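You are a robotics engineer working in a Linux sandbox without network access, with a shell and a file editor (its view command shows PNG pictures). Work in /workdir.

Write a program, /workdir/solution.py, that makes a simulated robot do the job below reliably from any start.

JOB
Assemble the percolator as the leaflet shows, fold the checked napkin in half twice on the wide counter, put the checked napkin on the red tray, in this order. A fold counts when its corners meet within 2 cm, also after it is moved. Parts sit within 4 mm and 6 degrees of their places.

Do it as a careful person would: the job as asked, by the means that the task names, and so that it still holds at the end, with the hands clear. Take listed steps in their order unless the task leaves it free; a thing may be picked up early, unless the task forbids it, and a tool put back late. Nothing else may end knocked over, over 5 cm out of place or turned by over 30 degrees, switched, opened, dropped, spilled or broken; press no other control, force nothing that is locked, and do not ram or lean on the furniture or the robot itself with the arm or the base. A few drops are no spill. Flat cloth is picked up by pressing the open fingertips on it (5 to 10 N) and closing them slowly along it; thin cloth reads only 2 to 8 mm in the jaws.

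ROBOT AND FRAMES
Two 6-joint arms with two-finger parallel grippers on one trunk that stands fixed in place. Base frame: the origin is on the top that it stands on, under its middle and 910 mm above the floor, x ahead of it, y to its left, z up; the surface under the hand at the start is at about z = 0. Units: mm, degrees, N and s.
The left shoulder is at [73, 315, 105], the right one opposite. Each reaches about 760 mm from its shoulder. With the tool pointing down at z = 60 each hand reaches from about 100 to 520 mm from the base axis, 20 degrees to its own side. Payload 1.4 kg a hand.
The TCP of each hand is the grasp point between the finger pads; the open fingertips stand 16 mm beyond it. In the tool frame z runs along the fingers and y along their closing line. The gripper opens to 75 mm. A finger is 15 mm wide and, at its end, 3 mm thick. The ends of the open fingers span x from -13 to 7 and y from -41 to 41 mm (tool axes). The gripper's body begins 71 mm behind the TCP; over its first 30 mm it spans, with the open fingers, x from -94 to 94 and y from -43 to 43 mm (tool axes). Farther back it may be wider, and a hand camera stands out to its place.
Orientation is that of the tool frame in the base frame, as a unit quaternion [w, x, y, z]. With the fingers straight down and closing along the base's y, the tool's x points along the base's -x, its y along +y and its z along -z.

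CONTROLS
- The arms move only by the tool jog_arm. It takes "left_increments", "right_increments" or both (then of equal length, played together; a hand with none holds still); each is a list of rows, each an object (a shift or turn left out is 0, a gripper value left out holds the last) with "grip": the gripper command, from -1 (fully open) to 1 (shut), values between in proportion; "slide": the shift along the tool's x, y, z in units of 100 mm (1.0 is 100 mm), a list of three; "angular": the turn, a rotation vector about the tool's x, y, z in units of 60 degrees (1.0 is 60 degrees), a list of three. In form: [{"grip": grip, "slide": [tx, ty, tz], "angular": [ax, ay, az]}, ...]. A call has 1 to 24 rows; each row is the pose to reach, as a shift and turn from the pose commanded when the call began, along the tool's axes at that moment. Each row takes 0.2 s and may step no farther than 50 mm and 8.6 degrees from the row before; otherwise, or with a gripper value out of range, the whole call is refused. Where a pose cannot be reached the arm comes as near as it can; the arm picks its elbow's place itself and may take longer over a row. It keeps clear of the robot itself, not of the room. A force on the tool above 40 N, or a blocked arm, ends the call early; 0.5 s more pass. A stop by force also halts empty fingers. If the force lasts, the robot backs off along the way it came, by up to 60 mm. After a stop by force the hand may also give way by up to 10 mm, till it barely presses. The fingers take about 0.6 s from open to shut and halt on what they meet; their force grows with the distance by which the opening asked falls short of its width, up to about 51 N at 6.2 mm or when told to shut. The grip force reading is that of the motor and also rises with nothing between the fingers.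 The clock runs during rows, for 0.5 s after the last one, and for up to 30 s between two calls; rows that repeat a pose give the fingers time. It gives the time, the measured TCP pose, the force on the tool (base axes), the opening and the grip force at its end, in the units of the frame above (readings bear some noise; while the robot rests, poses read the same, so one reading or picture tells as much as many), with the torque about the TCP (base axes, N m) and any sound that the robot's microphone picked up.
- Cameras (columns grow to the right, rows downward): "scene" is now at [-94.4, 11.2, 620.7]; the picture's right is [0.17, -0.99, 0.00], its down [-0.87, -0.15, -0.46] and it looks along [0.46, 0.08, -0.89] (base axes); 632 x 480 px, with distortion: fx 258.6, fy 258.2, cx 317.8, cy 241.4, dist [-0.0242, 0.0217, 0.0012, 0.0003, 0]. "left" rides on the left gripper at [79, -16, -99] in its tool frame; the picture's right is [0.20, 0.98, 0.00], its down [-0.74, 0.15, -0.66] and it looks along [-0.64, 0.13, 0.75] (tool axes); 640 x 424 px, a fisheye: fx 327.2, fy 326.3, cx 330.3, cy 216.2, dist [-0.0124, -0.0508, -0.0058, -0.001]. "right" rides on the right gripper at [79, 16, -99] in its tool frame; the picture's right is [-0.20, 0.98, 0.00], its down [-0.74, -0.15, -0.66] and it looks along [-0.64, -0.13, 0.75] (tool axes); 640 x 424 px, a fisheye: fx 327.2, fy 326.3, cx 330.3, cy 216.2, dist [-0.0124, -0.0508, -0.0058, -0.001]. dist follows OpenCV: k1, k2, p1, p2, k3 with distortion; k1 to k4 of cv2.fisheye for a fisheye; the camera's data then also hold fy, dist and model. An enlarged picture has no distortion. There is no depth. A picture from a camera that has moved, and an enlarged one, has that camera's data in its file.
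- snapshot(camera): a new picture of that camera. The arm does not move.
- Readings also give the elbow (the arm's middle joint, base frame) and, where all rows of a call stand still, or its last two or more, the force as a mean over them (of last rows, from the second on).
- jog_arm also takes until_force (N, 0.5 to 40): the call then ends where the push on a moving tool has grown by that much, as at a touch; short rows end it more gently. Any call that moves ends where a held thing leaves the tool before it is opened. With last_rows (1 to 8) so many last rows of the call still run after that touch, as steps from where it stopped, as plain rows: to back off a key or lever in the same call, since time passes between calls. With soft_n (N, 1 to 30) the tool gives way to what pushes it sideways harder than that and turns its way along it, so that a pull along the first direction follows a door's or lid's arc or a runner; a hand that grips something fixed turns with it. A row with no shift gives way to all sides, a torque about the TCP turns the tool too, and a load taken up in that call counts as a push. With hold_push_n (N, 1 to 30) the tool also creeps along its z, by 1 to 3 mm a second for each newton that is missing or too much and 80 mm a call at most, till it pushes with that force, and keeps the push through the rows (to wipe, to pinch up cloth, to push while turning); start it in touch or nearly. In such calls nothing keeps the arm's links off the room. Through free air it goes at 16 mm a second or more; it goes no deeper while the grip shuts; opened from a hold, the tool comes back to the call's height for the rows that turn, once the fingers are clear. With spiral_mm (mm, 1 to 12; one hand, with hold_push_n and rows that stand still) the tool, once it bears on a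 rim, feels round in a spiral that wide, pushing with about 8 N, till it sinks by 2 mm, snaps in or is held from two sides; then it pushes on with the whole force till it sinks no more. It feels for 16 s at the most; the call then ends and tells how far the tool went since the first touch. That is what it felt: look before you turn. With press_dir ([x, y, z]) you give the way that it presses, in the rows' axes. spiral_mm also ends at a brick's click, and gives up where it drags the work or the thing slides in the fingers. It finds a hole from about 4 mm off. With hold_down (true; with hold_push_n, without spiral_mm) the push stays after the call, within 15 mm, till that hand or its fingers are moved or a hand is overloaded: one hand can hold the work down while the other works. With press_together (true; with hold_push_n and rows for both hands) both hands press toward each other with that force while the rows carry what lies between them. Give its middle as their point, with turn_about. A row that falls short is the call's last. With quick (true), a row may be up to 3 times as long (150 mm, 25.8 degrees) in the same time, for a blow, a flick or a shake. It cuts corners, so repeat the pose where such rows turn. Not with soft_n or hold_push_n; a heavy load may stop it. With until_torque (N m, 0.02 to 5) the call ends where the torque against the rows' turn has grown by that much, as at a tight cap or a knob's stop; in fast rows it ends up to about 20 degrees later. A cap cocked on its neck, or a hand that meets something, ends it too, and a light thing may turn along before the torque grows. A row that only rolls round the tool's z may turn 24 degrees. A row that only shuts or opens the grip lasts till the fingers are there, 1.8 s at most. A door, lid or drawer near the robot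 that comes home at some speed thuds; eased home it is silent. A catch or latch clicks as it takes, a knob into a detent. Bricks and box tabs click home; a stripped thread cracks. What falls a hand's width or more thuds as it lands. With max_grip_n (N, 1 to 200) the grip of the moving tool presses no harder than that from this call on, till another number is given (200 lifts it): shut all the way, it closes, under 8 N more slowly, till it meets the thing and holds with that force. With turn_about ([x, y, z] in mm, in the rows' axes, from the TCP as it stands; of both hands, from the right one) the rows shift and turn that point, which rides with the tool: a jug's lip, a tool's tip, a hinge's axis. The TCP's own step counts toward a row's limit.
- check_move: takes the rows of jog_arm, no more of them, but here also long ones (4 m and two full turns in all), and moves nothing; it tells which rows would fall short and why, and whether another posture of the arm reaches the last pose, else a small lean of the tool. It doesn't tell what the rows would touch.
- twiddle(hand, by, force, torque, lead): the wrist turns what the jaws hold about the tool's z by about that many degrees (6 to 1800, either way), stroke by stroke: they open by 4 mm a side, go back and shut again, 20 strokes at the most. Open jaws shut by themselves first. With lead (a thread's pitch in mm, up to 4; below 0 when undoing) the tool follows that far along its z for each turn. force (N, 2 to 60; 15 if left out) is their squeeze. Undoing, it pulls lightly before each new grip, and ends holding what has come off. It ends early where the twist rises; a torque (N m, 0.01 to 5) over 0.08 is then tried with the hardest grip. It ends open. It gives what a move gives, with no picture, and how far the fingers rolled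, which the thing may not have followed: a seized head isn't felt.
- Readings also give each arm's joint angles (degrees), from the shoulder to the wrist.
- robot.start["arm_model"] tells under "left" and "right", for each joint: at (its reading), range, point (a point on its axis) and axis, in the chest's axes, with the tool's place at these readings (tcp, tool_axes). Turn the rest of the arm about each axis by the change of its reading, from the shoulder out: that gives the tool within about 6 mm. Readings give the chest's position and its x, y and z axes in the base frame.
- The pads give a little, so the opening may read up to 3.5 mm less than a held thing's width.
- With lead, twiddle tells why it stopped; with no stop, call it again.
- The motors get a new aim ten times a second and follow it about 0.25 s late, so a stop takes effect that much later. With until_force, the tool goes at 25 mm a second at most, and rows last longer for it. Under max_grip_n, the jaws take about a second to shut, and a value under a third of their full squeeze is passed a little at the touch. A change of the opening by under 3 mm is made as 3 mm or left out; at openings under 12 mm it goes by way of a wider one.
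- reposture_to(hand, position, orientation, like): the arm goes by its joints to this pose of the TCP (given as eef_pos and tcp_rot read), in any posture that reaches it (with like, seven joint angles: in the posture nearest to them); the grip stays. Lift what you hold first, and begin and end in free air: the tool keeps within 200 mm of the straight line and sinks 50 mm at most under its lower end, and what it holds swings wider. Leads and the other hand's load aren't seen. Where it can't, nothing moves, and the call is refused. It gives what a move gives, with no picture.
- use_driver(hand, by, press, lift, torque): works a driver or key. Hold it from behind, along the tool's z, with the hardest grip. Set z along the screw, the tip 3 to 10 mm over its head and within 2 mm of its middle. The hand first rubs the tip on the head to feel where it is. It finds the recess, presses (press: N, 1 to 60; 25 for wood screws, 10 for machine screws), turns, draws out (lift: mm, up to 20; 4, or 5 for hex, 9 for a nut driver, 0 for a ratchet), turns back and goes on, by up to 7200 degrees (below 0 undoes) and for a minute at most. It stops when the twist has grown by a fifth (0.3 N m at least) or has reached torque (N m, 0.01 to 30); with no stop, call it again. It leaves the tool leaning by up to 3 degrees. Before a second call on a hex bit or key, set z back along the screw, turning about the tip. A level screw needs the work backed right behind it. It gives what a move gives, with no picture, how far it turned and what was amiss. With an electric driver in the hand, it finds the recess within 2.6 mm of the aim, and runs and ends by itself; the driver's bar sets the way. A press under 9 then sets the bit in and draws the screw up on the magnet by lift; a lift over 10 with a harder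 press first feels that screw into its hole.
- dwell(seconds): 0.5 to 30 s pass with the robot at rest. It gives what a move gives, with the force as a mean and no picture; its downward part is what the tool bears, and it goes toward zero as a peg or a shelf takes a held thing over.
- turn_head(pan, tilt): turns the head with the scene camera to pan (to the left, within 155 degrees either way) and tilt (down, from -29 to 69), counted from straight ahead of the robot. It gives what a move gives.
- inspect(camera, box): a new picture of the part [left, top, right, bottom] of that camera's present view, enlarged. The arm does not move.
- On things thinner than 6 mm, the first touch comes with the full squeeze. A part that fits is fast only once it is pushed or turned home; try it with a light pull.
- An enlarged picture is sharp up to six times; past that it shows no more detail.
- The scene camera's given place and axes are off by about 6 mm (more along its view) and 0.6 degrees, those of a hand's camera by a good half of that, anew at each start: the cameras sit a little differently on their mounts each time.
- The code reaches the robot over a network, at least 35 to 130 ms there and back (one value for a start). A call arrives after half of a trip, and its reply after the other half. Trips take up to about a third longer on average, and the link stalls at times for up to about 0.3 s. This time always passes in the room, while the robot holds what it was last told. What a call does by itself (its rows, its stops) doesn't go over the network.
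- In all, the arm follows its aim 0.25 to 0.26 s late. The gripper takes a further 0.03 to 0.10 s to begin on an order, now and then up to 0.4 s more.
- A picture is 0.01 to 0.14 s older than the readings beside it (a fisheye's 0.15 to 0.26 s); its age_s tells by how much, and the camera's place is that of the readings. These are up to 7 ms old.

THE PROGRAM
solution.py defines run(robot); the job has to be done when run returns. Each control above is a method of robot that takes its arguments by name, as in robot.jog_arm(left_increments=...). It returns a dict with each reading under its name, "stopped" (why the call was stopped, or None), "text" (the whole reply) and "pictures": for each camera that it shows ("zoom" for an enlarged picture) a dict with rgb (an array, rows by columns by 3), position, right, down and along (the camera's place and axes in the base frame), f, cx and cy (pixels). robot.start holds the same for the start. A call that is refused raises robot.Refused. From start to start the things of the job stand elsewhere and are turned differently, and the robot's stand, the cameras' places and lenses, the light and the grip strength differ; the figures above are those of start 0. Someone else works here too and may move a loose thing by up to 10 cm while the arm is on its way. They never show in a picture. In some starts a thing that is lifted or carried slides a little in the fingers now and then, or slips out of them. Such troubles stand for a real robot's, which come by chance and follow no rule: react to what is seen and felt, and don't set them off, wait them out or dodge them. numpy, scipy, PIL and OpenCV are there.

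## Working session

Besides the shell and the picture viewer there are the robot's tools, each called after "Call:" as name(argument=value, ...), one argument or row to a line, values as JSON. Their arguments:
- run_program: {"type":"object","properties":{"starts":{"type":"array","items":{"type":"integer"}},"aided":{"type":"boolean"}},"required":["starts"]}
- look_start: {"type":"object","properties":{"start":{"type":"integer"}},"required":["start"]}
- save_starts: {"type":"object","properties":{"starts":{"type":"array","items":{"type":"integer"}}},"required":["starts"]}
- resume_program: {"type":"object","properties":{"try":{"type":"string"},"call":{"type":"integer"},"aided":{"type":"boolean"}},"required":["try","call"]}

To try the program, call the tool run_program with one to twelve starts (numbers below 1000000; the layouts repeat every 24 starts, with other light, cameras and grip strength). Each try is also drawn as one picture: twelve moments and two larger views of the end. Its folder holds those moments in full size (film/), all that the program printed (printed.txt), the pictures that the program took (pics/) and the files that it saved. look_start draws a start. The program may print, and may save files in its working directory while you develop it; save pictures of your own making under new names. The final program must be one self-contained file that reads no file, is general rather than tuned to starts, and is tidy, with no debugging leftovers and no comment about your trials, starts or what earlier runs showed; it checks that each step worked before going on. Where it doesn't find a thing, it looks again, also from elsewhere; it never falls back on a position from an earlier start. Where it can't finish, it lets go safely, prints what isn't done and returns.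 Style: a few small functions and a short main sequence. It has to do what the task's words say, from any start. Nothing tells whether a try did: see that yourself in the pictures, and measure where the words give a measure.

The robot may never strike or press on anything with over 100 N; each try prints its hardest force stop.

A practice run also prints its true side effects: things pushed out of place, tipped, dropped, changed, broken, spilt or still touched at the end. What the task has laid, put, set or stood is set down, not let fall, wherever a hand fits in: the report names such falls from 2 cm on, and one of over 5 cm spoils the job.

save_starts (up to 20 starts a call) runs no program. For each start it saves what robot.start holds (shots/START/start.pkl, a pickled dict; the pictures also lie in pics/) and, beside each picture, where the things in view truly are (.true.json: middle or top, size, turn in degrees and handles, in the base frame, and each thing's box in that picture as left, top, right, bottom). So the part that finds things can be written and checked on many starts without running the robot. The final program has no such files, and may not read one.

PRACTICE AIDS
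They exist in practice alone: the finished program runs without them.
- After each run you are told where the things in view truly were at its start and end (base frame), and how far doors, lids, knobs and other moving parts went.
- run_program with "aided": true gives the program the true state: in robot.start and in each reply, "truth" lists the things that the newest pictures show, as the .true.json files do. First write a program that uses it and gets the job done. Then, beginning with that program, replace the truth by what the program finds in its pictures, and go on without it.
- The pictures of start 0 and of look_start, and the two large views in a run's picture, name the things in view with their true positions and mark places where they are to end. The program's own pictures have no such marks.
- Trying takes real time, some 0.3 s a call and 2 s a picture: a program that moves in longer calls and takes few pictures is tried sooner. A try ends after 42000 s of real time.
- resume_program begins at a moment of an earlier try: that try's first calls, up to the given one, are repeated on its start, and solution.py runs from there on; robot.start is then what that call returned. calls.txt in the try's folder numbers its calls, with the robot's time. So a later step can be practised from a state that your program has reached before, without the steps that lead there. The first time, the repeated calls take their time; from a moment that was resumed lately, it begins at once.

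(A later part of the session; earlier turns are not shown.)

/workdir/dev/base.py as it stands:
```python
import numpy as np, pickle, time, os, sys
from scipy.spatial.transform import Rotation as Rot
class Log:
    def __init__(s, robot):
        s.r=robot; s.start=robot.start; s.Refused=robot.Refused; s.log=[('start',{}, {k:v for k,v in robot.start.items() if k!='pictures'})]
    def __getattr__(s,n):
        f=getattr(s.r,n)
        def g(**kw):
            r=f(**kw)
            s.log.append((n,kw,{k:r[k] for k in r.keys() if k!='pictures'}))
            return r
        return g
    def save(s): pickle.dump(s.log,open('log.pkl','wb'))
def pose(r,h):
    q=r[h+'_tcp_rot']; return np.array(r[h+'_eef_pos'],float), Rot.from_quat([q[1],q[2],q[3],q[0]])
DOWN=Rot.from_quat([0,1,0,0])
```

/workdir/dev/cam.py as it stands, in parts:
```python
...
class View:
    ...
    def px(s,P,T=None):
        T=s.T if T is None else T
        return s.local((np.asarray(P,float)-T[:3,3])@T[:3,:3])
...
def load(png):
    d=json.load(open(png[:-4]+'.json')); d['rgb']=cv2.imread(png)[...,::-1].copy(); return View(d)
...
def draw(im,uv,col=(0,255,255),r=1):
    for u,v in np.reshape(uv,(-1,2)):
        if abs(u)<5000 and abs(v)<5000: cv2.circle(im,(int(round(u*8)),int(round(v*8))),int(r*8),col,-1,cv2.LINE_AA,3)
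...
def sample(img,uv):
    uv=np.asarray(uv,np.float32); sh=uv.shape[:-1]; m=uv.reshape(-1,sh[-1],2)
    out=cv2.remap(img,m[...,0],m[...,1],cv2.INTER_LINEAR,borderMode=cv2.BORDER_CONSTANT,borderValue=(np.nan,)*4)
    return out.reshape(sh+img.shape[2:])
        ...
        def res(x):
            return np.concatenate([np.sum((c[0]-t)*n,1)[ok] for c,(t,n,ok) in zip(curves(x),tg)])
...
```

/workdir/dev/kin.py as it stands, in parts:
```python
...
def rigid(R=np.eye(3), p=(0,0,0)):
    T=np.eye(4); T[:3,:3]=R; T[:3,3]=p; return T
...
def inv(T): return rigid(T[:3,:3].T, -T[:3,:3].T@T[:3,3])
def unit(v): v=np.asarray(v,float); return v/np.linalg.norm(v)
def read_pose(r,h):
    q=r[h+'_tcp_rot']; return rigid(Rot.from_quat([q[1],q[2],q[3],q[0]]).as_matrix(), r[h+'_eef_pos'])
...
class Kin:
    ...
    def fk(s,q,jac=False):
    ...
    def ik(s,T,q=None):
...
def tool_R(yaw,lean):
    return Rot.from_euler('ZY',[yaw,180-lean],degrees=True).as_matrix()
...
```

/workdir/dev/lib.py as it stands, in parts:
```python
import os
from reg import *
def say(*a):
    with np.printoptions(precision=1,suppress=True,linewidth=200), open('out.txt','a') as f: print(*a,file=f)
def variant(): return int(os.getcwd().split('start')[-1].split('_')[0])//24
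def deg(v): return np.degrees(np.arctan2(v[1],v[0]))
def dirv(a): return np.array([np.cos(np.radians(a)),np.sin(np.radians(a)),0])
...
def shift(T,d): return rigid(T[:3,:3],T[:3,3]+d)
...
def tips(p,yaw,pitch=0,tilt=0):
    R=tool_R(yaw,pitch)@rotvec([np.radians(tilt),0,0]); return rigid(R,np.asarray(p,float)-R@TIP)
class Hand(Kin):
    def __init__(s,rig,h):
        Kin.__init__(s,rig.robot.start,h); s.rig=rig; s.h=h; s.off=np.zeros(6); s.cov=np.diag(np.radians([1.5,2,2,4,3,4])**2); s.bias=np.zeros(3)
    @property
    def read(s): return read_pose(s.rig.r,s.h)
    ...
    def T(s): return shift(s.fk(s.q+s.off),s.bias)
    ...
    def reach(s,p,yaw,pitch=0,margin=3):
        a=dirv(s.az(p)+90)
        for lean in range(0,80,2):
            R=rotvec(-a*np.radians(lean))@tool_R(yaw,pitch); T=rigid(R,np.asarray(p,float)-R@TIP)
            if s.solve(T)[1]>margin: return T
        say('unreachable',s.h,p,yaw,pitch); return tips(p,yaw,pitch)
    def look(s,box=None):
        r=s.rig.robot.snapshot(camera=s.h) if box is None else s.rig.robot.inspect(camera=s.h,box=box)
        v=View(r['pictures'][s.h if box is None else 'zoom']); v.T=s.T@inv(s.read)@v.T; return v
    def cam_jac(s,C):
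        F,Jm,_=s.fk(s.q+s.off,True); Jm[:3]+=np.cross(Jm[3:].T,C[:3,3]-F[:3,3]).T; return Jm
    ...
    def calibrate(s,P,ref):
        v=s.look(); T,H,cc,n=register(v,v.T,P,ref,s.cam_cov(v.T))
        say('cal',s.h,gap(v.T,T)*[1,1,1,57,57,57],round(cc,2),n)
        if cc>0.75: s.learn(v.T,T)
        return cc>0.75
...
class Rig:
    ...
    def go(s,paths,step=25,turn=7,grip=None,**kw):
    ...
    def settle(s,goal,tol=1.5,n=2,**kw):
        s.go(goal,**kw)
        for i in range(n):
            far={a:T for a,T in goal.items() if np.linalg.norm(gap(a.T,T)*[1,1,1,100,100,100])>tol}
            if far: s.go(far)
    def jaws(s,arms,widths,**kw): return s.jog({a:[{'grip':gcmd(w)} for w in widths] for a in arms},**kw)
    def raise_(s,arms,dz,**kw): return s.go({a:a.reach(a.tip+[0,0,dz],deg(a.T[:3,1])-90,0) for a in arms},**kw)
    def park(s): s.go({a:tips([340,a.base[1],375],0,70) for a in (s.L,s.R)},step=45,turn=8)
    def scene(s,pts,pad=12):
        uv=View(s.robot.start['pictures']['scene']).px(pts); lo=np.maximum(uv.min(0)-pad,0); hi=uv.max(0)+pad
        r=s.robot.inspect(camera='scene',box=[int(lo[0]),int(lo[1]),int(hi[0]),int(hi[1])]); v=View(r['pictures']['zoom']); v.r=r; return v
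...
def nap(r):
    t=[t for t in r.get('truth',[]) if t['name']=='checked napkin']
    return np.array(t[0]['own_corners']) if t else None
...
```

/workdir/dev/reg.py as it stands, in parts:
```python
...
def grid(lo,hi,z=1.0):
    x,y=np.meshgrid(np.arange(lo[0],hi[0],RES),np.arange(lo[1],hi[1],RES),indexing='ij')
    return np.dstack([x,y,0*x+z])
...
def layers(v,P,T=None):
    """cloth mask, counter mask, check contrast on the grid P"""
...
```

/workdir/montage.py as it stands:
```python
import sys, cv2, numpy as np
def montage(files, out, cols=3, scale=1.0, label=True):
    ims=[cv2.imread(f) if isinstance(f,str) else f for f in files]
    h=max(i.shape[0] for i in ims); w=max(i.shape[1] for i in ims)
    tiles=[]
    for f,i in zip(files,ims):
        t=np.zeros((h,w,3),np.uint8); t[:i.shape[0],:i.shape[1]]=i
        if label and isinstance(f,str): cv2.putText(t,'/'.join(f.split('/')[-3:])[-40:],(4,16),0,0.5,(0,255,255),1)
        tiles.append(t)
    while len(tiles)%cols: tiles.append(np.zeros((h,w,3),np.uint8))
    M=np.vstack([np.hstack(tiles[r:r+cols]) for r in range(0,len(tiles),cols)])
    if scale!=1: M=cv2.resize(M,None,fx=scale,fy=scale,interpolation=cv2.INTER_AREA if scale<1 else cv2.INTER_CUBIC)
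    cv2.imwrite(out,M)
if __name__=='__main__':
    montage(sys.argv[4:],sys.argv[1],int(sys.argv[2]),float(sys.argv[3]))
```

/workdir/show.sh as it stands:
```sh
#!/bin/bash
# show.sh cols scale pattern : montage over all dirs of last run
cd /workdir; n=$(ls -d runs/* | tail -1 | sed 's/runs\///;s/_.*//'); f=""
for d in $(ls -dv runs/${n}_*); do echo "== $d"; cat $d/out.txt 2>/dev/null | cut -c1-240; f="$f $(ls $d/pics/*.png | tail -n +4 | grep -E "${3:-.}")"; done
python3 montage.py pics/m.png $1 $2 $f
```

Call:
run_program(
  starts=[4],
  aided=true,
)

```text
start 4: the program ran to its end; ended at 235 s after 123 calls; force stops 2, the hardest at 50 N; side effects: microwave door is still touched; picture: runs/015_start4/film.png
truly, at the start (base frame, mm): percolator middle [410.0, 139.0, 58.0], turned -155.0 degrees; pump stem middle [406.0, 322.0, 56.0], turned -88.0 degrees; coil spring middle [348.0, 385.0, 12.0], turned -88.0 degrees; coffee strainer middle [408.0, 449.0, 22.0], turned -88.0 degrees; spreader disc middle [276.0, 445.0, 10.0], turned -88.0 degrees; percolator lid middle [288.0, 321.0, 24.0], turned -88.0 degrees; checked napkin middle [375.0, -202.0, 0.0], its own corners [[186.0, -38.0, 1.0], [214.0, -380.0, 1.0], [555.0, -359.0, 1.0], [527.0, -17.0, 1.0]], 100% lying open; wide counter top [400.0, 20.0, 0.0], turned -90.0 degrees; red tray top [344.0, 381.0, 4.0], turned -88.0 degrees; red tray middle [344.0, 381.0, 6.0], turned -88.0 degrees; microwave door middle [481.0, -543.0, 144.0], turned to 0.0 degrees (shut 0.0, open 100.0); orange t-shirt middle [195.0, 744.0, 2.0], its own corners (two of the hem, then the upper outer ends) [[362.0, 975.0, 2.0], [29.0, 975.0, 2.0], [-57.0, 629.0, 3.0], [447.0, 629.0, 3.0]],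 the middle of its top edge [195.0, 541.0, 2.0], 100% lying open; microwave time dial middle [236.0, -518.0, 149.0], turned to 0.0 degrees (shut 0.0, open 330.0); microwave stop button middle [258.0, -527.0, 47.0], slid to -0.0 (shut 0.0, open 2.0); microwave start button middle [214.0, -527.0, 47.0], slid to -0.0 (shut 0.0, open 2.0); microwave turntable middle [472.0, -713.0, 49.0], turned to 0.0 degrees (shut 0.0, open 90.0)
truly, at the end (base frame, mm): percolator middle [410.0, 139.0, 58.0], turned -155.0 degrees; pump stem middle [406.0, 322.0, 56.0], turned -88.0 degrees; coil spring middle [348.0, 385.0, 12.0], turned -88.0 degrees; coffee strainer middle [408.0, 449.0, 22.0], turned -88.0 degrees; spreader disc middle [276.0, 445.0, 10.0], turned -88.0 degrees; percolator lid middle [288.0, 321.0, 24.0], turned -88.0 degrees; checked napkin middle [337.0, -294.0, 3.0], its own corners [[143.0, -173.0, 1.0], [276.0, -477.0, 1.0], [446.0, -460.0, 1.0], [477.0, -120.0, 1.0]], 79% lying open; wide counter top [400.0, 20.0, 0.0], turned -90.0 degrees; red tray top [344.0, 381.0, 4.0], turned -88.0 degrees; microwave door middle [481.0, -543.0, 144.0], turned to -0.0 degrees (shut 0.0, open 100.0); microwave stop button middle [258.0, -527.0, 47.0], slid to -0.0 (shut 0.0, open 2.0); microwave turntable middle [472.0, -713.0, 49.0], turned to 0.0 degrees (shut 0.0, open 90.0); red tray middle [344.0, 381.0, 6.0], turned -88.0 degrees
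truly, parts that move: microwave door turns from 0 (shut) to 100 (open) degrees: 0 at the start, 0 to 0 on the way, -0 at the end; microwave time dial turns from 0 (shut) to 330 (open) degrees: 0 at the start, 0 to 0 on the way, 0 at the end; microwave stop button slides from 0 (shut) to 2 (open) mm: -0 at the start, -0 to -0 on the way, -0 at the end; microwave start button slides from 0 (shut) to 2 (open) mm: -0 at the start, -0 to -0 on the way, -0 at the end; microwave turntable turns from 0 (shut) to 90 (open) degrees: 0 at the start, 0 to 0 on the way, 0 at the end; toaster cancel button slides from 0 (shut) to 2 (open) mm: -0 at the start, -0 to -0 on the way, -0 at the end; toaster browning dial turns from 0 (shut) to 250 (open) degrees: 100 at the start, 100 to 100 on the way, 100 at the end
```

```bash
cd /workdir; ./show.sh 3 0.5 zoom
```

```text
== runs/015_start4
start [[186, -38], [214, -380], [555, -359], [527, -17]]
cal right [ -3.8   8.9 -10.5   1.3  -6.6   3.2] 0.99 21530
cal right [ 0.4 -1.3 -1.9  0.3  0.1 -0.1] 0.99 18906
touch [ 369.3 -199.4    1.2]
dragged [ 334.2 -198.8   -0.1] 21.3456263107539
dragged [[152, -54], [214, -392], [545, -312], [443, 12]]
cal right [-8.3 -0.7  2.8  0.1 -0.2  0.1] 0.87 18677
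75 0 7 0 | width 1.9 level [-0.2 -1.3] z 2.2 slid [ 2.2 -4.1] corners [-18.   42.8 -41.6   6.7] after [-16.9   9.7  -1.5   6.5]
75 1 7 0 | width 1.8 level [-1.3 -1.9] z 3.0 slid [ 1.2 -4.3] corners [-9.3 35.4 -2.4  0. ] after [-8.5  0.7  0.5 -0.2]
75 -1 7 0 | width 2.2 level [ 0.1 -0.8] z 2.7 slid [ 1.2 -3.6] corners [ -7.3  38.5 -35.1   2.7] after [ -6.5   2.  -23.4   2.3]
75 1 10 0 | width 2.6 level [-1.1 -2.4] z 2.7 slid [ 2.1 -6.5] corners [ -3.4  56.1 -25.8  -3.5] after [ -2.7  17.3 -10.1  -3. ]
75 -1 10 0 | width 2.7 level [-0.1 -0.6] z 2.9 slid [-1.1 -5.4] corners [ -0.5  61.9 -36.6   0.5] after [ -1.   26.4 -25.9   0.3]
75 2 10 0 | width 2.6 level [-2.3 -3.7] z 4.3 slid [ 3.9 -8.2] corners [-2.8 23.2 -4.9 -3. ] after [-3.  -9.3 -0.1 -3. ]
75 -2 10 0 | width 7.0 level [ 0.1 -0.2] z 3.4 slid [-1.1 -5.5] corners [  0.4  32.5 -34.3  -2.3] after [ -0.1   2.2 -22.1  -1.5]
STOP None ['right hand out of reach, approached as far as the arm can: row 2 (row 2: joint 6 at its end (1 is at the shoul']
STOP None ['right hand out of reach, approached as far as the arm can: row 1 (row 1: joint 6 at its end (1 is at the shoul']
STOP None ['right hand out of reach, approached as far as the arm can: row 1 (row 1: joint 6 at its end (1 is at the shoul']
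STOP None ['right hand out of reach, approached as far as the arm can: row 1 (row 1: joint 6 at its end (1 is at the shoul']
75 0 10 20 | width 6.6 level [ 1.4 -0. ] z 6.5 slid [ 2.  -0.3] corners [  0.3  33.7 -31.5  -0.6] after [  0.5   4.9 -23.4   0.1]
55 0 10 0 | width 5.1 level [0.1 0.2] z 12.4 slid [-0.5 -0.7] corners [  0.3   4.7 -20.1   0.3] after [  0.5 -16.2   3.3   1.5]
55 1 10 0 | width 6.2 level [0.4 0.6] z 11.3 slid [ 0.1 -6.1] corners [  0.2  13.2 -22.6  -0.6] after [  0.2   2.4 -16.2  -0.2]
STOP stopped in row 2 (right hand): the force on the tool passed its limit at 46 N (the readings are from after the stop); the commanded pose is now the measured one []
55 -1 10 0 | width 4.3 level [2.9 2.6] z 14.2 slid [ 1.8 -5.3] corners [  1.2  -1.1 -16.1  -0.3] after [  0.2   0.3 -12.   -0.2]
STOP stopped in row 8 (right hand): the force on the tool passed its limit at 50 N (the readings are from after the stop); the commanded pose is now the measured one []
end [[143, -173], [276, -477], [446, -460], [477, -120]]
```

View /workdir/pics/m.png

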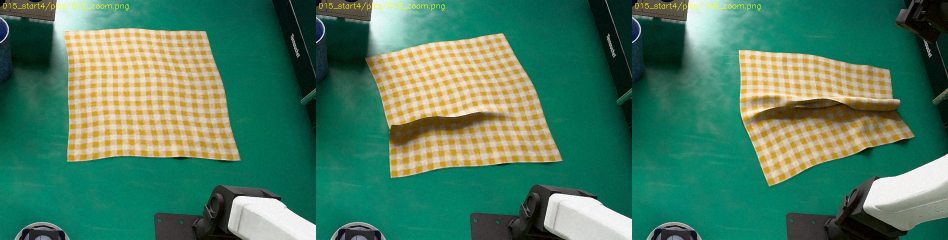

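```bash
cd /workdir
cat >> dev/lib.py <<'E'
def corner_near(v,guess,d,z=1.0,r=40):
    P=grid(guess-r-20,guess+r+20,z); cloth=layers(v,P)[0]; cloth=cv2.morphologyEx(cloth.astype(np.uint8),cv2.MORPH_OPEN,np.ones((2,2),np.uint8))>0
    Q=P[cloth&(np.linalg.norm((P-guess)[...,:2],axis=-1)<r)]
    if len(Q)<20: return None
    s=Q@d; return Q[s>s.max()-2].mean(0)+d*1.5
E
cat > solution.py <<'E'
import sys; sys.path.insert(0,'/workdir/dev')
from base import Log
from lib import *
def run(robot):
    robot=Log(robot); G=Rig(robot); L,R=G.L,G.R; C=nap(robot.start); c=C.mean(0); V=variant()
    box=np.array([[100,40,0],[100,-440,0],[580,-440,0],[580,40,0]]); up=np.array([0,0,1.])
    def shot(tag):
        v=G.scene(box); C=nap(v.r); say(tag,None if C is None else C[:,:2].astype(int).tolist()); return v,C
    G.raise_([L],80); G.park()
    P=grid((80,-460),(620,60)); ref=layers(shot('start')[0],P)
    side={L:1,R:-1}; cor={L:C[0],R:C[1]}; a=deg(C[3]-C[0]+C[2]-C[1])
    G.go({L:L.reach([260,60,300],-40,30)},step=40)
    G.go({h:h.reach(cor[h]+[40,-side[h]*30,120],a-45) for h in side},step=40)
    for h in side: h.calibrate(P,ref)
    first=True
    for ang,w,s,force in [(135,45,4,7),(135,45,-10,7),(135,33,4,7),(90,45,4,7),(90,33,4,7),(90,55,-8,7),(135,60,4,7)]:
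        d={h:dirv(a+side[h]*ang) for h in side}; dg={h:dirv(a+side[h]*135) for h in side}
        yaw={L:a+ang-270 if ang>110 else a+ang-90,R:a-ang+90}
        def spot(h): return cor[h]*[1,1,0]+d[h]*(s-w/2)+(dirv(a)*16 if ang==90 else 0)
        G.go({h:tips(spot(h)+up*35,yaw[h]) for h in side},grip=w)
        for h in side:
            if first: h.calibrate(P,ref)
            k=corner_near(h.look(),cor[h],dg[h]); cor[h]=cor[h] if k is None else k
        first=False
        G.settle({h:tips(spot(h)+up*8,yaw[h]) for h in side}); C0=nap(robot.snapshot(camera='left'))
        G.jaws(side,[w]*6,hold_push_n=force); t0={h:h.tip for h in side}; lev=np.array([np.degrees(np.arcsin(h.T[:3,1]@d[h]*h.T[2,1])) for h in side])
        G.jaws(side,list(np.arange(w-4,12,-4))+[0,0,0],hold_push_n=force); wd=[h.width for h in side]; T={h:h.T for h in side}; t1={h:h.tip for h in side}
        G.go({h:shift(T[h],up*55) for h in side},step=12)
        for h in side: r=robot.inspect(camera=h.h,box=[200,40,440,240])
        C1=nap(r); say(ang,w,s,force,'| width',wd,[h.width for h in side],'outer up',lev,'err',*[(t0[h]-spot(h)) for h in side],'slid',np.array([(t1[h]-t0[h])@d[h] for h in side]),'z',C1[:2,2])
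        G.go({h:shift(T[h],up*5-d[h]*8) for h in side},step=12); G.jaws(side,[15,30,w]); G.go({h:shift(T[h],up*40) for h in side})
        C2=nap(robot.snapshot(camera='left')); say('   after',(C2-C0)[:2].ravel())
        cor={L:cor[L]+C2[0]-C0[0],R:cor[R]+C2[1]-C0[1]}
    G.raise_(side,80); G.go({L:L.reach([260,60,300],-40,30)},step=40); G.park(); shot('end')
    robot.save()
E
```

```text
(no output)
```

Call:
run_program(
  starts=[4],
  aided=true,
)

```text
start 4: the program ran to its end; ended at 157 s after 123 calls; force stops 3, the hardest at 57 N; side effects: none; picture: runs/016_start4/film.png
truly, at the start (base frame, mm): percolator middle [410.0, 139.0, 58.0], turned -155.0 degrees; pump stem middle [406.0, 322.0, 56.0], turned -88.0 degrees; coil spring middle [348.0, 385.0, 12.0], turned -88.0 degrees; coffee strainer middle [408.0, 449.0, 22.0], turned -88.0 degrees; spreader disc middle [276.0, 445.0, 10.0], turned -88.0 degrees; percolator lid middle [288.0, 321.0, 24.0], turned -88.0 degrees; checked napkin middle [375.0, -202.0, 0.0], its own corners [[186.0, -38.0, 1.0], [214.0, -380.0, 1.0], [555.0, -359.0, 1.0], [527.0, -17.0, 1.0]], 100% lying open; wide counter top [400.0, 20.0, 0.0], turned -90.0 degrees; red tray top [344.0, 381.0, 4.0], turned -88.0 degrees; red tray middle [344.0, 381.0, 6.0], turned -88.0 degrees; microwave door middle [481.0, -543.0, 144.0], turned to 0.0 degrees (shut 0.0, open 100.0); orange t-shirt middle [195.0, 744.0, 2.0], its own corners (two of the hem, then the upper outer ends) [[362.0, 975.0, 2.0], [29.0, 975.0, 2.0], [-57.0, 629.0, 3.0], [447.0, 629.0, 3.0]], the middle of its top edge [195.0, 541.0, 2.0], 100% lying open; microwave time dial middle [236.0, -518.0, 149.0], turned to 0.0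 degrees (shut 0.0, open 330.0); microwave stop button middle [258.0, -527.0, 47.0], slid to -0.0 (shut 0.0, open 2.0); microwave start button middle [214.0, -527.0, 47.0], slid to -0.0 (shut 0.0, open 2.0); microwave turntable middle [472.0, -713.0, 49.0], turned to 0.0 degrees (shut 0.0, open 90.0)
truly, at the end (base frame, mm): percolator middle [410.0, 139.0, 58.0], turned -155.0 degrees; pump stem middle [406.0, 322.0, 56.0], turned -88.0 degrees; coil spring middle [348.0, 385.0, 12.0], turned -88.0 degrees; coffee strainer middle [408.0, 449.0, 22.0], turned -88.0 degrees; spreader disc middle [276.0, 445.0, 10.0], turned -88.0 degrees; percolator lid middle [288.0, 321.0, 24.0], turned -88.0 degrees; checked napkin middle [293.0, -200.0, 1.0], its own corners [[131.0, -74.0, 1.0], [139.0, -367.0, 1.0], [470.0, -358.0, 1.0], [441.0, -16.0, 1.0]], 98% lying open; wide counter top [400.0, 20.0, 0.0], turned -90.0 degrees; red tray top [344.0, 381.0, 4.0], turned -88.0 degrees; microwave time dial middle [236.0, -518.0, 149.0], turned to 0.0 degrees (shut 0.0, open 330.0); microwave door middle [481.0, -543.0, 144.0], turned to 0.0 degrees (shut 0.0, open 100.0); red tray middle [344.0, 381.0, 6.0], turned -88.0 degrees; microwave stop button middle [258.0, -527.0, 47.0], slid to -0.0 (shut 0.0, open 2.0); microwave start button middle [214.0, -527.0, 47.0], slid to -0.0 (shut 0.0, open 2.0); glass dish middle [425.0, -728.0, 296.0], turned 180.0 degrees
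truly, parts that move: microwave door turns from 0 (shut) to 100 (open) degrees: 0 at the start, 0 to 0 on the way, 0 at the end; microwave time dial turns from 0 (shut) to 330 (open) degrees: 0 at the start, 0 to 0 on the way, 0 at the end; microwave stop button slides from 0 (shut) to 2 (open) mm: -0 at the start, -0 to -0 on the way, -0 at the end; microwave start button slides from 0 (shut) to 2 (open) mm: -0 at the start, -0 to -0 on the way, -0 at the end; microwave turntable turns from 0 (shut) to 90 (open) degrees: 0 at the start, 0 to 0 on the way, 0 at the end; toaster cancel button slides from 0 (shut) to 2 (open) mm: -0 at the start, -0 to -0 on the way, -0 at the end; toaster browning dial turns from 0 (shut) to 250 (open) degrees: 100 at the start, 100 to 100 on the way, 100 at the end; toaster lever slides from 0 (shut) to 76 (open) mm: -0 at the start, -0 to -0 on the way, -0 at the end
```

```bash
cd /workdir; ./show.sh 6 0.45 zoom
```

```text
== runs/016_start4
start [[186, -38], [214, -380], [555, -359], [527, -17]]
cal left [-1.5 -1.1  7.2 -0.2  1.9  6.8] 0.98 21249
cal right [-4.5  1.7 -9.9 -1.7 -6.5  3.4] 0.99 18487
cal left [-0.1  6.6 -1.9 -0.5  0.3 -0. ] 0.97 15084
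cal right [-2.  -0.1 -0.3  0.2 -0.1  0.1] 0.98 13503
135 45 4 7 | width [3.0, 2.7] [1.8, 2.2] outer up [-0.5 -0.1] err [ 0.5 -0.7  6.6] [ 2.1 -1.1  1. ] slid [-16.2  -9. ] z [32. 46.]
   after [ -2. -16.   3.   0.  16.   0.]
135 45 -10 7 | width [0.0, 1.9] [0.0, 1.9] outer up [0.1 0.1] err [ 1.2 -0.1  8.2] [ 0.8 -0.1  1.7] slid [1.1 1.5] z [ 1. 32.]
   after [-13. -10.   1.   0. -11.   0.]
135 33 4 7 | width [1.8, 2.2] [1.8, 1.9] outer up [-0.2 -0.1] err [-0.   1.1  7.8] [-1.5  0.6 -0.2] slid [-7.8 -3.1] z [33. 37.]
   after [ -9.   1.   0. -33.  -2.   0.]
STOP None ["right hand out of reach, approached as far as the arm can: row 15 (row 15: the arm would meet the robot's body"]
STOP None ["right hand out of reach, approached as far as the arm can: row 1 (row 1: the arm would meet the robot's body; "]
STOP None ["right hand out of reach, approached as far as the arm can: row 1 (row 1: the arm would meet the robot's body; "]
STOP None ["right hand out of reach, approached as far as the arm can: row 1 (row 1: the arm would meet the robot's body; "]
90 45 4 7 | width [1.3, 0.0] [0.8, 0.0] outer up [-0.7 -2.4] err [ 1.7 -6.2  9.4] [14.6 15.9 42. ] slid [ 0.8 -1.9] z [1. 1.]
   after [-7. -9.  0.  0.  0.  0.]
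STOP None ["right hand out of reach, approached as far as the arm can: row 2 (row 2: the arm would meet the robot's body; "]
STOP None ["right hand out of reach, approached as far as the arm can: row 1 (row 1: the arm would meet the robot's body; "]
STOP None ["right hand out of reach, approached as far as the arm can: row 1 (row 1: the arm would meet the robot's body; "]
90 33 4 7 | width [1.8, 0.0] [1.8, 0.0] outer up [-0.2  0.2] err [-0.5 -0.   6.5] [ 0.6  0.5 14.1] slid [-4.4  3.2] z [32.  1.]
STOP None ["right hand out of reach, approached as far as the arm can: row 3 (row 3: the arm would meet the robot's body; "]
   after [-14.   2.   1.  -3. -13.   0.]
STOP None ["right hand out of reach, approached as far as the arm can: row 1 (row 1: the arm would meet the robot's body; "]
STOP None ["right hand out of reach, approached as far as the arm can: row 1 (row 1: the arm would meet the robot's body; "]
STOP None ["right hand out of reach, approached as far as the arm can: row 1 (row 1: the arm would meet the robot's body; "]
90 55 -8 7 | width [1.9, 0.0] [1.9, 0.0] outer up [-0.3  0.2] err [-0.2 -0.8  7.8] [ 6.6 -4.7 36.5] slid [0.5 5.6] z [19.  1.]
STOP None ["right hand out of reach, approached as far as the arm can: row 4 (row 4: the arm would meet the robot's body; "]
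   after [ -2.  -2.  -1. -10.  10.   0.]
STOP stopped in row 2 (right hand): the force on the tool passed its limit at 57 N (the readings are from after the stop); the commanded pose is now the measured one []
STOP stopped in row 4 (right hand): the force on the tool passed its limit at 51 N (the readings are from after the stop); the commanded pose is now the measured one []
STOP stopped in row 4 (right hand): the force on the tool passed its limit at 56 N (the readings are from after the stop); the commanded pose is now the measured one []
135 60 4 7 | width [1.9, 0.0] [1.9, 0.0] outer up [-1.   6.8] err [ 1.5 -0.6  8.9] [-10.9 -37.4  43.7] slid [-2.1  0. ] z [29.  1.]
   after [ -8.  -2.   0. -22.  16.   0.]
unreachable left [174.  -81.7 123.7] -131.57012148657086 0
STOP None ['left hand out of reach, approached as far as the arm can: row 4 (row 4: joint 4 at its end (1 is at the should']
end [[131, -74], [139, -367], [470, -358], [441, -16]]
```

View /workdir/pics/m.png

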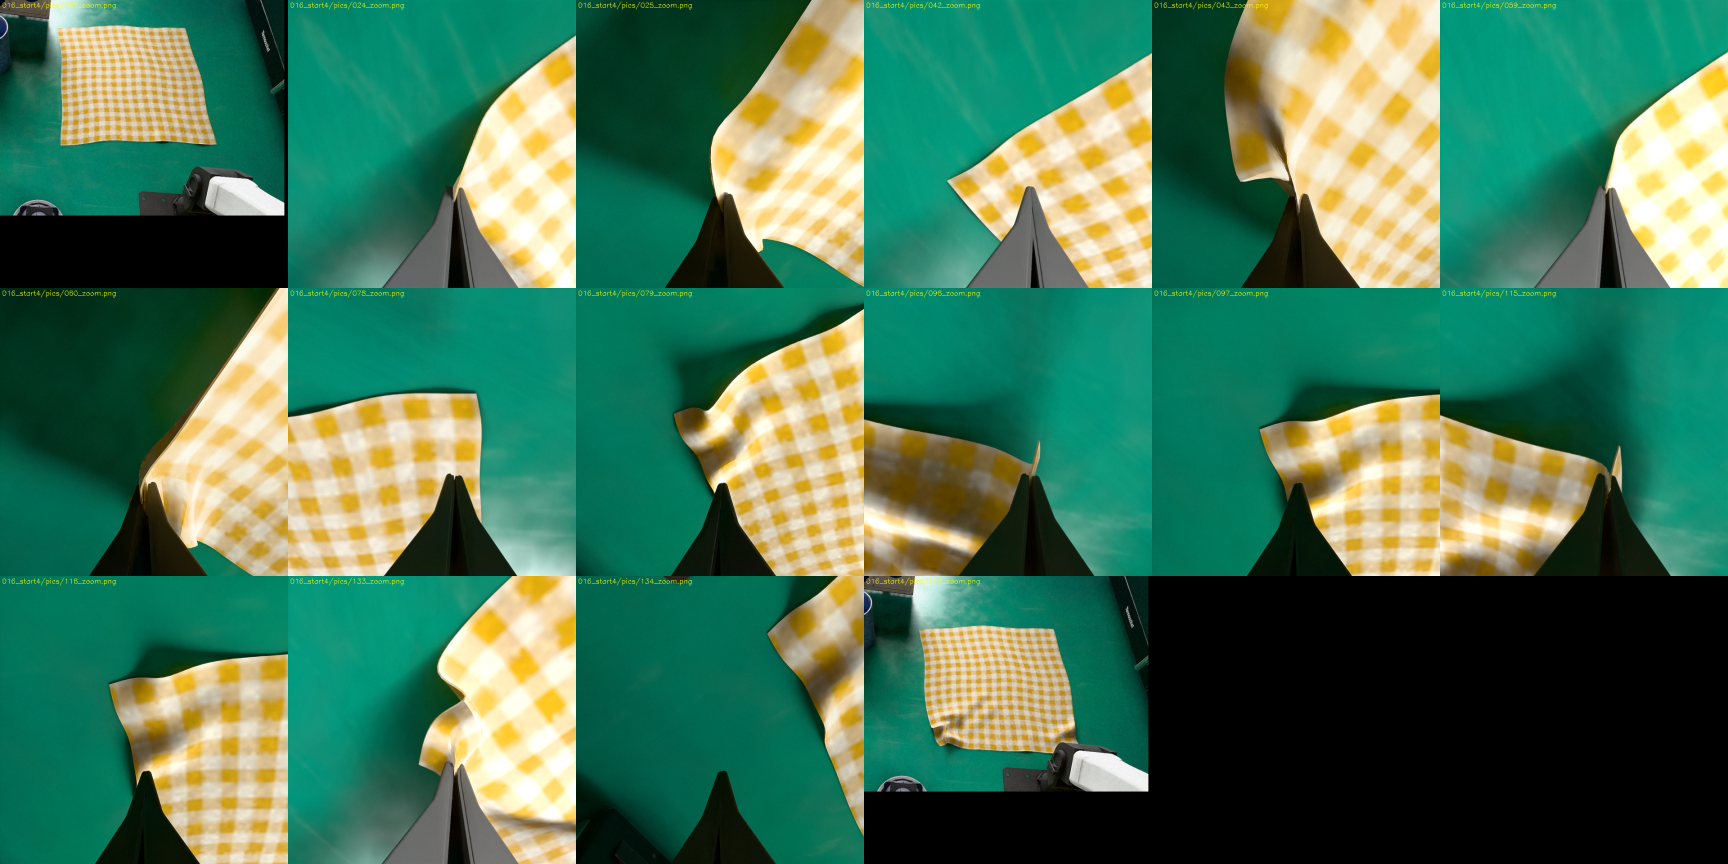

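```bash
cd /workdir
cd dev; cat > t3.py <<'E'
from cam import *; import pickle
np.set_printoptions(precision=1,suppress=True,linewidth=200)
st=pickle.load(open('/workdir/shots/0/start.pkl','rb'))
k=Kin(st,'right'); q=np.radians([0,25,80,55,90,0]); q=k.ik(rigid(tool_R(0,0),[400,-300,20]))[0]; F,Jm,P=k.fk(q,True); print(np.degrees(q)); print(P); print(Jm[3:].T); print(np.degrees(k.lim).T)
ims=[]
for h in ('left','right'):
    S=[]
    for s in range(26):
        st=pickle.load(open(f'/workdir/shots/{s}/start.pkl','rb')); v=View(st['pictures'][h]); Tc=inv(read_pose(st,h))@v.T
        y,z=np.meshgrid(np.arange(-70,70,.25),np.arange(30,-50,-.25)); im=sample(v.rgb.astype(np.float32),v.px(np.dstack([0*y,y,z]),Tc)); S.append(np.nan_to_num(im))
    print(h,Tc[:3,3],v.f)
    row=[np.median(S,0),S[1],S[4]]
    for im in row:
        for yy in (-37.5,37.5): cv2.drawMarker(im,(int((yy+70)*4),int((30-16)*4)),(255,0,255),cv2.MARKER_CROSS,14)
    ims.append(np.hstack(row))
cv2.imwrite('/workdir/pics/m.png',(255*(np.vstack(ims)/255)**0.6)[...,::-1])
E
python3 t3.py
```

```text
[ 0.  28.  93.7 58.2 90.   0. ]
[[  60.  -300.1   64.2]
 [  80.  -300.   105.1]
 [ 204.1 -300.1  338.2]
 [ 444.  -300.   260.3]
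 [ 483.5 -300.   186.3]
 [ 444.  -300.   151. ]]
[[ 0.  0.  1.]
 [-0.  1.  0.]
 [-0.  1. -0.]
 [-0.  1.  0.]
 [-1. -0.  0.]
 [ 0.  0. -1.]]
[[-148.  -88.    2.  -88.    2. -118.]
 [ 173.  118.  175.   88.  178.  118.]]
left [ 77.5 -16.2 -99. ] [327.2 326.3]
right [ 80.1  16.  -99.4] [327.2 326.3][ WARN:0@3.135] global loadsave.cpp:1063 imwrite_ Unsupported depth image for selected encoder is fallbacked to CV_8U.
```

View /workdir/pics/m.png

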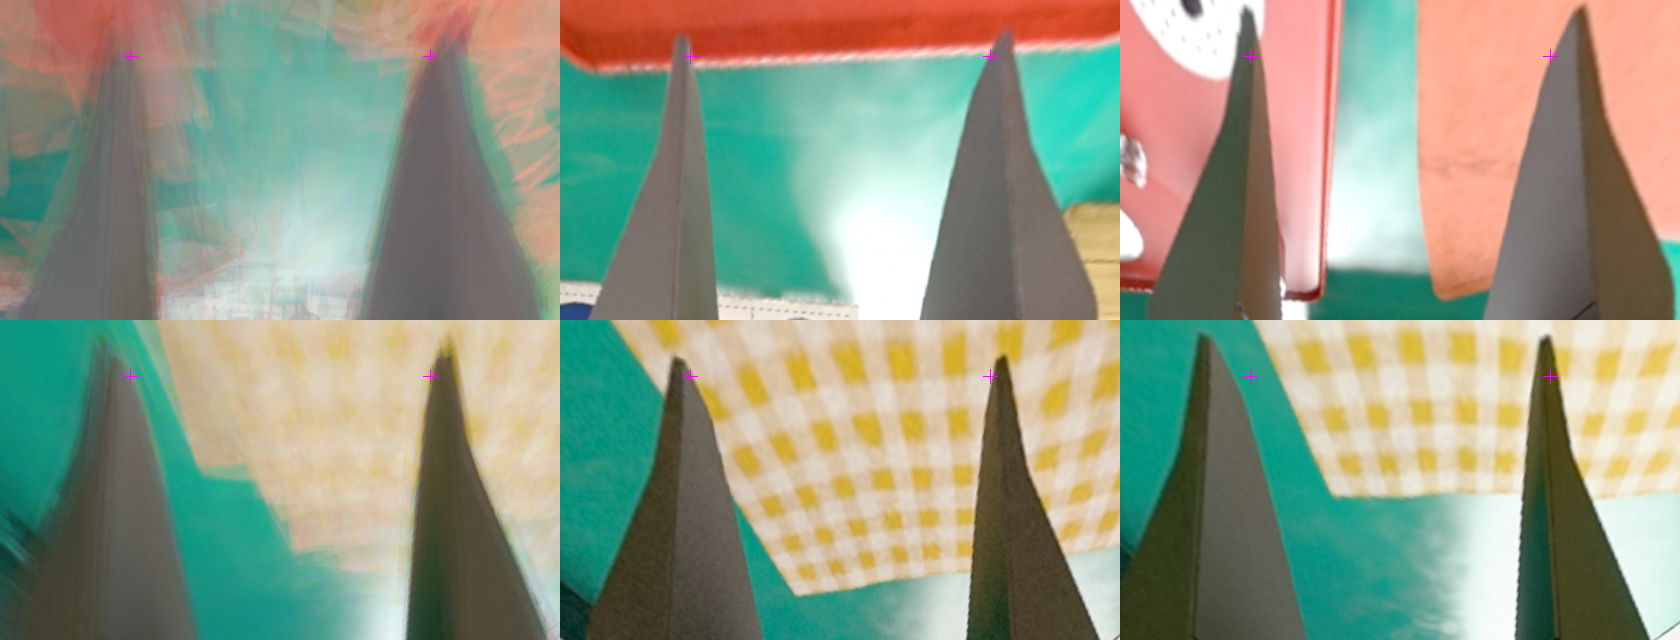

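```bash
cd /workdir/dev; cat > fing.py <<'E'
from cam import *
# outlines (y, z) of the open fingers as the left camera sees them against the tool's plane x = 0
OUT=[np.array([(-52.5,-26),(-45.5,-7.5),(-43,7.5),(-41,20.5),(-39.5,21.3),(-38,20.5),(-35.3,7.5),(-33.5,-7.5),(-32.3,-26)]),
     np.array([(25,-26),(28.7,-7.5),(33,8.7),(39,20),(41.2,22),(42.7,20.7),(44.7,8.7),(47.7,-7.5),(55,-24)])]
def finger_shifts(v,Tc,side,OUT=OUT):
    y,z=np.meshgrid(np.arange(-75,75,.25),np.arange(-45,40,.25),indexing='ij')
    im=cv2.GaussianBlur(np.sqrt(np.nan_to_num(sample(v.rgb.astype(np.float32),v.px(np.dstack([0*y,y*side,z]),Tc)))),(0,0),1.5)
    gy,gz=np.gradient(im,axis=(0,1)); res=[]
    for o in OUT:
        score=0
        for a,b in zip(o[:-1],o[1:]):
            n=unit(b-a); e=np.sqrt(np.linalg.norm(gy*n[1]-gz*n[0],axis=-1))-np.sqrt(np.linalg.norm(gy*n[0]+gz*n[1],axis=-1))*.5
            for t in np.linspace(0.05,.95,8):
                i,j=np.round((a+(b-a)*t+[75,45])*4).astype(int); score=score+e[i-48:i+49,j-48:j+49]
        score=cv2.GaussianBlur(score,(0,0),1); res.append((np.array(np.unravel_index(score.argmax(),score.shape))-48)/4)
    return np.array(res),im
def mount(Tc,side,sh,OUT=OUT):
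    A=[];b=[]
    for o,s in zip(OUT,sh):
        M=np.r_[0,o[4]]*[1,side,1]; d=unit(M+np.r_[0,s]*[1,side,1]-Tc[:3,3]); N=np.eye(3)-np.outer(d,d); A.append(N); b.append(N@(M-Tc[:3,3]))
    A=np.vstack(A+[np.eye(3)*.05]); b=np.r_[np.concatenate(b),0,0,0]; t=np.linalg.lstsq(A,b,rcond=None)[0]
    return t,np.abs(A@t-b)[:6].max()
if __name__=='__main__':
    import pickle
    np.set_printoptions(precision=1,suppress=True,linewidth=200)
    avg=[0,0]; SH=[]; TT=[]
    for h,side in (('left',1),('right',-1)):
        for s in range(26):
            st=pickle.load(open(f'/workdir/shots/{s}/start.pkl','rb')); v=View(st['pictures'][h]); Tc=inv(read_pose(st,h))@v.T
            sh,im=finger_shifts(v,Tc,side); t,r=mount(Tc,side,sh); SH.append(sh); TT.append(np.r_[t*[1,side,1],r])
            if s in (0,24,1,25,4) or r>1: print(h,s,sh.ravel(),t,round(r,2),st[h+'_width'])
            for k in (0,1): avg[k]=avg[k]+np.roll(im,tuple((-sh[k]*4).astype(int)),(0,1))/52
    print(np.mean(SH,0),np.median(SH,0),np.mean(TT,0),np.std(TT,0))
    im=np.vstack([avg[0][:300],avg[1][300:]]).transpose(1,0,2); im=cv2.resize((im**2).astype(np.uint8),None,fx=2,fy=2).copy()
    for o in OUT: draw(im,(o+[75,45])*8+.5,(255,0,255),2)
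    cv2.imwrite('/workdir/pics/m.png',im[::-1,:,::-1][100:600])
E
python3 fing.py
```

```text
left 0 [-1.2  7.5  5.   7.8] [-5.5 -0.5  1.5] 0.05 75.0
left 1 [-0.2  0.5  0.2  0.2] [-0.5  0.1  0.4] 0.06 74.9
left 4 [1.  6.8 4.  6.8] [-2.8 -1.8 -2.2] 0.01 75.0
left 24 [-3.8  6.2  2.2  5. ] [-5.4  1.7  3.2] 0.28 75.0
left 25 [ 4.5 -1.8  2.8 -1.5] [ 1.7 -4.  -1. ] 0.06 75.0
right 0 [-4.5  7.5  1.5  8.2] [-5.4 -2.6  0.9] 0.15 75.0
right 1 [-1.2  0.  -0.2 -1. ] [-1.  -0.8  2.1] 0.23 74.9
right 4 [2.8 4.8 7.5 5. ] [-4.4  3.9  2. ] 0.05 75.0
right 9 [-3.2 -9.5  3.5 11.5] [-5.8 -3.5  8.3] 4.45 75.0
right 24 [1.2 5.2 4.8 5.5] [-3.3  2.2 -0.2] 0.05 75.0
right 25 [-0.2  1.2  1.8  0.5] [-2.   0.4  2.1] 0.17 75.0
[[-1.2  2.8]
 [ 2.1  2.7]] [[-1.6  2.8]
 [ 1.8  2.9]] [-3.1  0.2  2.1  0.3] [2.7 2.1 3.  0.6]
```

View /workdir/pics/m.png

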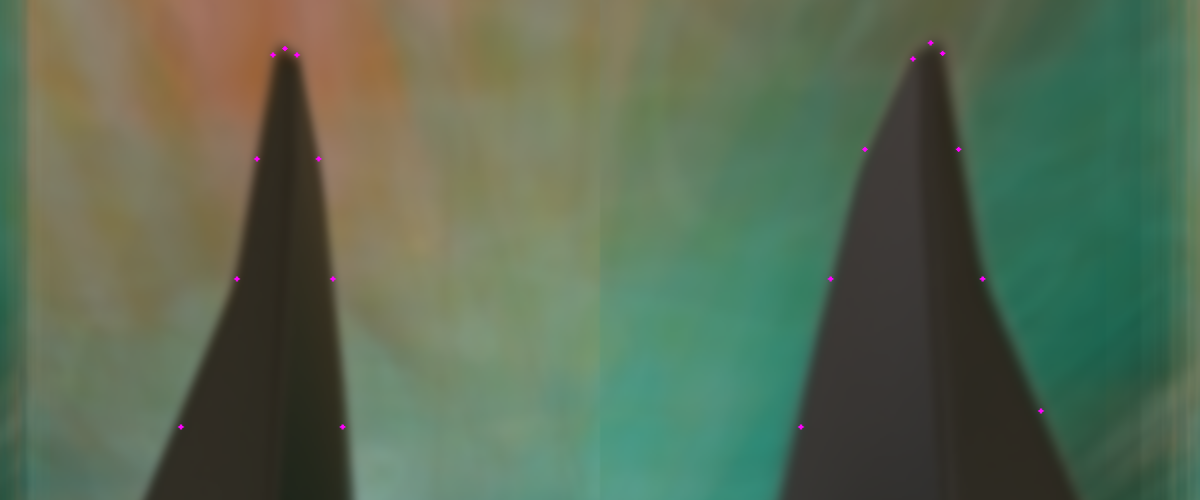

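```bash
cd /workdir; python3 - <<'E'
s=open('dev/fing.py').read()
s=s.replace("(-32.3,-26)]),","(-32.3,-26)])+[-1.4,2.8],").replace("(55,-24)])]","(55,-24)])+[2,2.8]]")
open('dev/fing.py','w').write(s)
s=open('dev/lib.py').read()
s=s.replace("from reg import *","from reg import *\nfrom fing import finger_shifts,mount")
s=s.replace("s.bias=np.zeros(3)\n","s.bias=np.zeros(3); s.mount=np.zeros(3)\n",1)
s=s.replace("v.T=s.T@inv(s.read)@v.T; return v","v.T=s.T@shift(inv(s.read)@v.T,s.mount); return v")
s=s.replace("    def cam_jac(s,C):","""    def find_mount(s):
        v=s.look(); Tc=inv(s.T)@v.T; side=1 if s.h=='left' else -1
        t,r=mount(Tc,side,finger_shifts(v,Tc,side)[0]); say('mount',s.h,t,round(r,2))
        if r<0.8: s.mount=s.mount+t
        return r<0.8
    def cam_jac(s,C):""")
s+='''
UP=np.array([0,0,1.])
def grip_corner(G,h,c,yaw,pitch,ang,w=38,s=4,force=7,side_in=0,dg=None):
    """closing line along dirv(ang) pointing outward"""
    d=dirv(ang); dg=d if dg is None else dg
    def spot(): return c*[1,1,0]+d*(s-w/2)+side_in
    G.go({h:tips(spot()+UP*35,yaw,pitch)},grip=w)
    k=corner_near(h.look(),c,dg); say('corner',h.h,c,k); c=c if k is None else k
    G.settle({h:tips(spot()+UP*9,yaw,pitch)}); down=(h.T[:3,:3].T@-UP).tolist()
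    G.jaws([h],[w]*6,hold_push_n=force,press_dir=down); t0=h.tip
    G.jaws([h],list(np.arange(w-4,12,-4))+[0,0,0],hold_push_n=force,press_dir=down)
    say('pinch',h.h,h.width,'err',t0-spot(),'slid',h.tip-t0,'from corner',h.tip-c); return c
'''
open('dev/lib.py','w').write(s)
E
cat > solution.py <<'E'
import sys,pickle; sys.path.insert(0,'/workdir/dev')
from base import Log
from lib import *
def run(robot):
    robot=Log(robot); G=Rig(robot); L,R=G.L,G.R; C=nap(robot.start); V=variant()
    box=np.array([[130,60,0],[130,-400,0],[620,-400,0],[620,60,0]])
    def shot(tag):
        v=G.scene(box); C=nap(v.r); say(tag,None if C is None else C.astype(int).tolist(),L.width,R.width); return v,C
    def clear(): G.raise_([L,R],70); G.go({L:L.reach([260,80,300],-40,30),R:R.reach([380,-250,300],0,30)},step=40); G.park()
    G.raise_([L],80); G.park()
    P=grid((80,-460),(640,80)); ref=layers(shot('start')[0],P); a=deg(C[3]-C[0]+C[2]-C[1]); u=dirv(a)
    G.go({L:L.reach([260,60,300],-40,30)},step=40)
    G.go({L:L.reach(C[0]+[30,-40,110],0),R:R.reach(C[3]+[-110,-90,110],20)},step=40)
    for h in (L,R): h.find_mount(); h.calibrate(P,ref)
    G.go({L:L.reach(C[0]+[15,-15,50],30),R:R.reach(C[3]+[-40,-30,50],a+12,20)})
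    for h in (L,R): h.calibrate(P,ref)
    pickle.dump((robot.start['arm_model'],[(h.off,h.cov,h.bias,h.mount) for h in (L,R)]),open('/workdir/dev/cal.pkl','wb'))
    grip_corner(G,L,C[0],30,0,120,side_in=dirv(30)*4,dg=dirv(a+135))
    grip_corner(G,R,C[3],a+12,20,a+102,side_in=-u*13,dg=dirv(a+45))
    S={h:h.tip for h in (L,R)}; span=np.linalg.norm(S[L]-S[R])-5; say('span',span)
    yaw={L:lambda z:30-min(z,200)*0.3,R:lambda z:15}
    def carry(way,**kw): G.go({h:[h.reach(p[h],yaw[h](p[h][2]),0) for p in way] for h in (L,R)},**kw)
    E={L:np.array([225,-50,0.]),R:np.array([225+span,-50,0])}; t=np.array([0,-1,0.])
    def at(s,z): return {h:E[h]+t*s+UP*z for h in (L,R)}
    mix=lambda f:{h:S[h]*(1-f)+at(40,0)[h]*f+UP*355*f for h in (L,R)}
    carry([mix(f) for f in np.linspace(0,1,8)[1:]]+[at(-25,355)],step=15); shot('up')
    carry([at(s,z) for s,z in ((5,320),(40,285),(90,240),(140,195),(175,165))],step=12); v,C=shot('apex'); L.look(); R.look()
    B={L:C[1]*[1,1,0],R:C[2]*[1,1,0]}; e=unit(B[R]-B[L]); t=np.array([e[1],-e[0],0]); mid=(B[L]+B[R])/2; E={L:mid-e*span/2+t*8,R:mid+e*span/2+t*8}
    carry([at(s,z) for s,z in ((130,130),(80,85),(40,45))],step=12); shot('near'); L.look(); R.look()
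    carry([at(0,8)],step=8); shot('down'); say(L.tip,R.tip)
    G.jaws([L,R],[14,22,30]); L.look(); R.look(); clear(); shot('fold1')
    robot.save()
E
```

```text
(no output)
```

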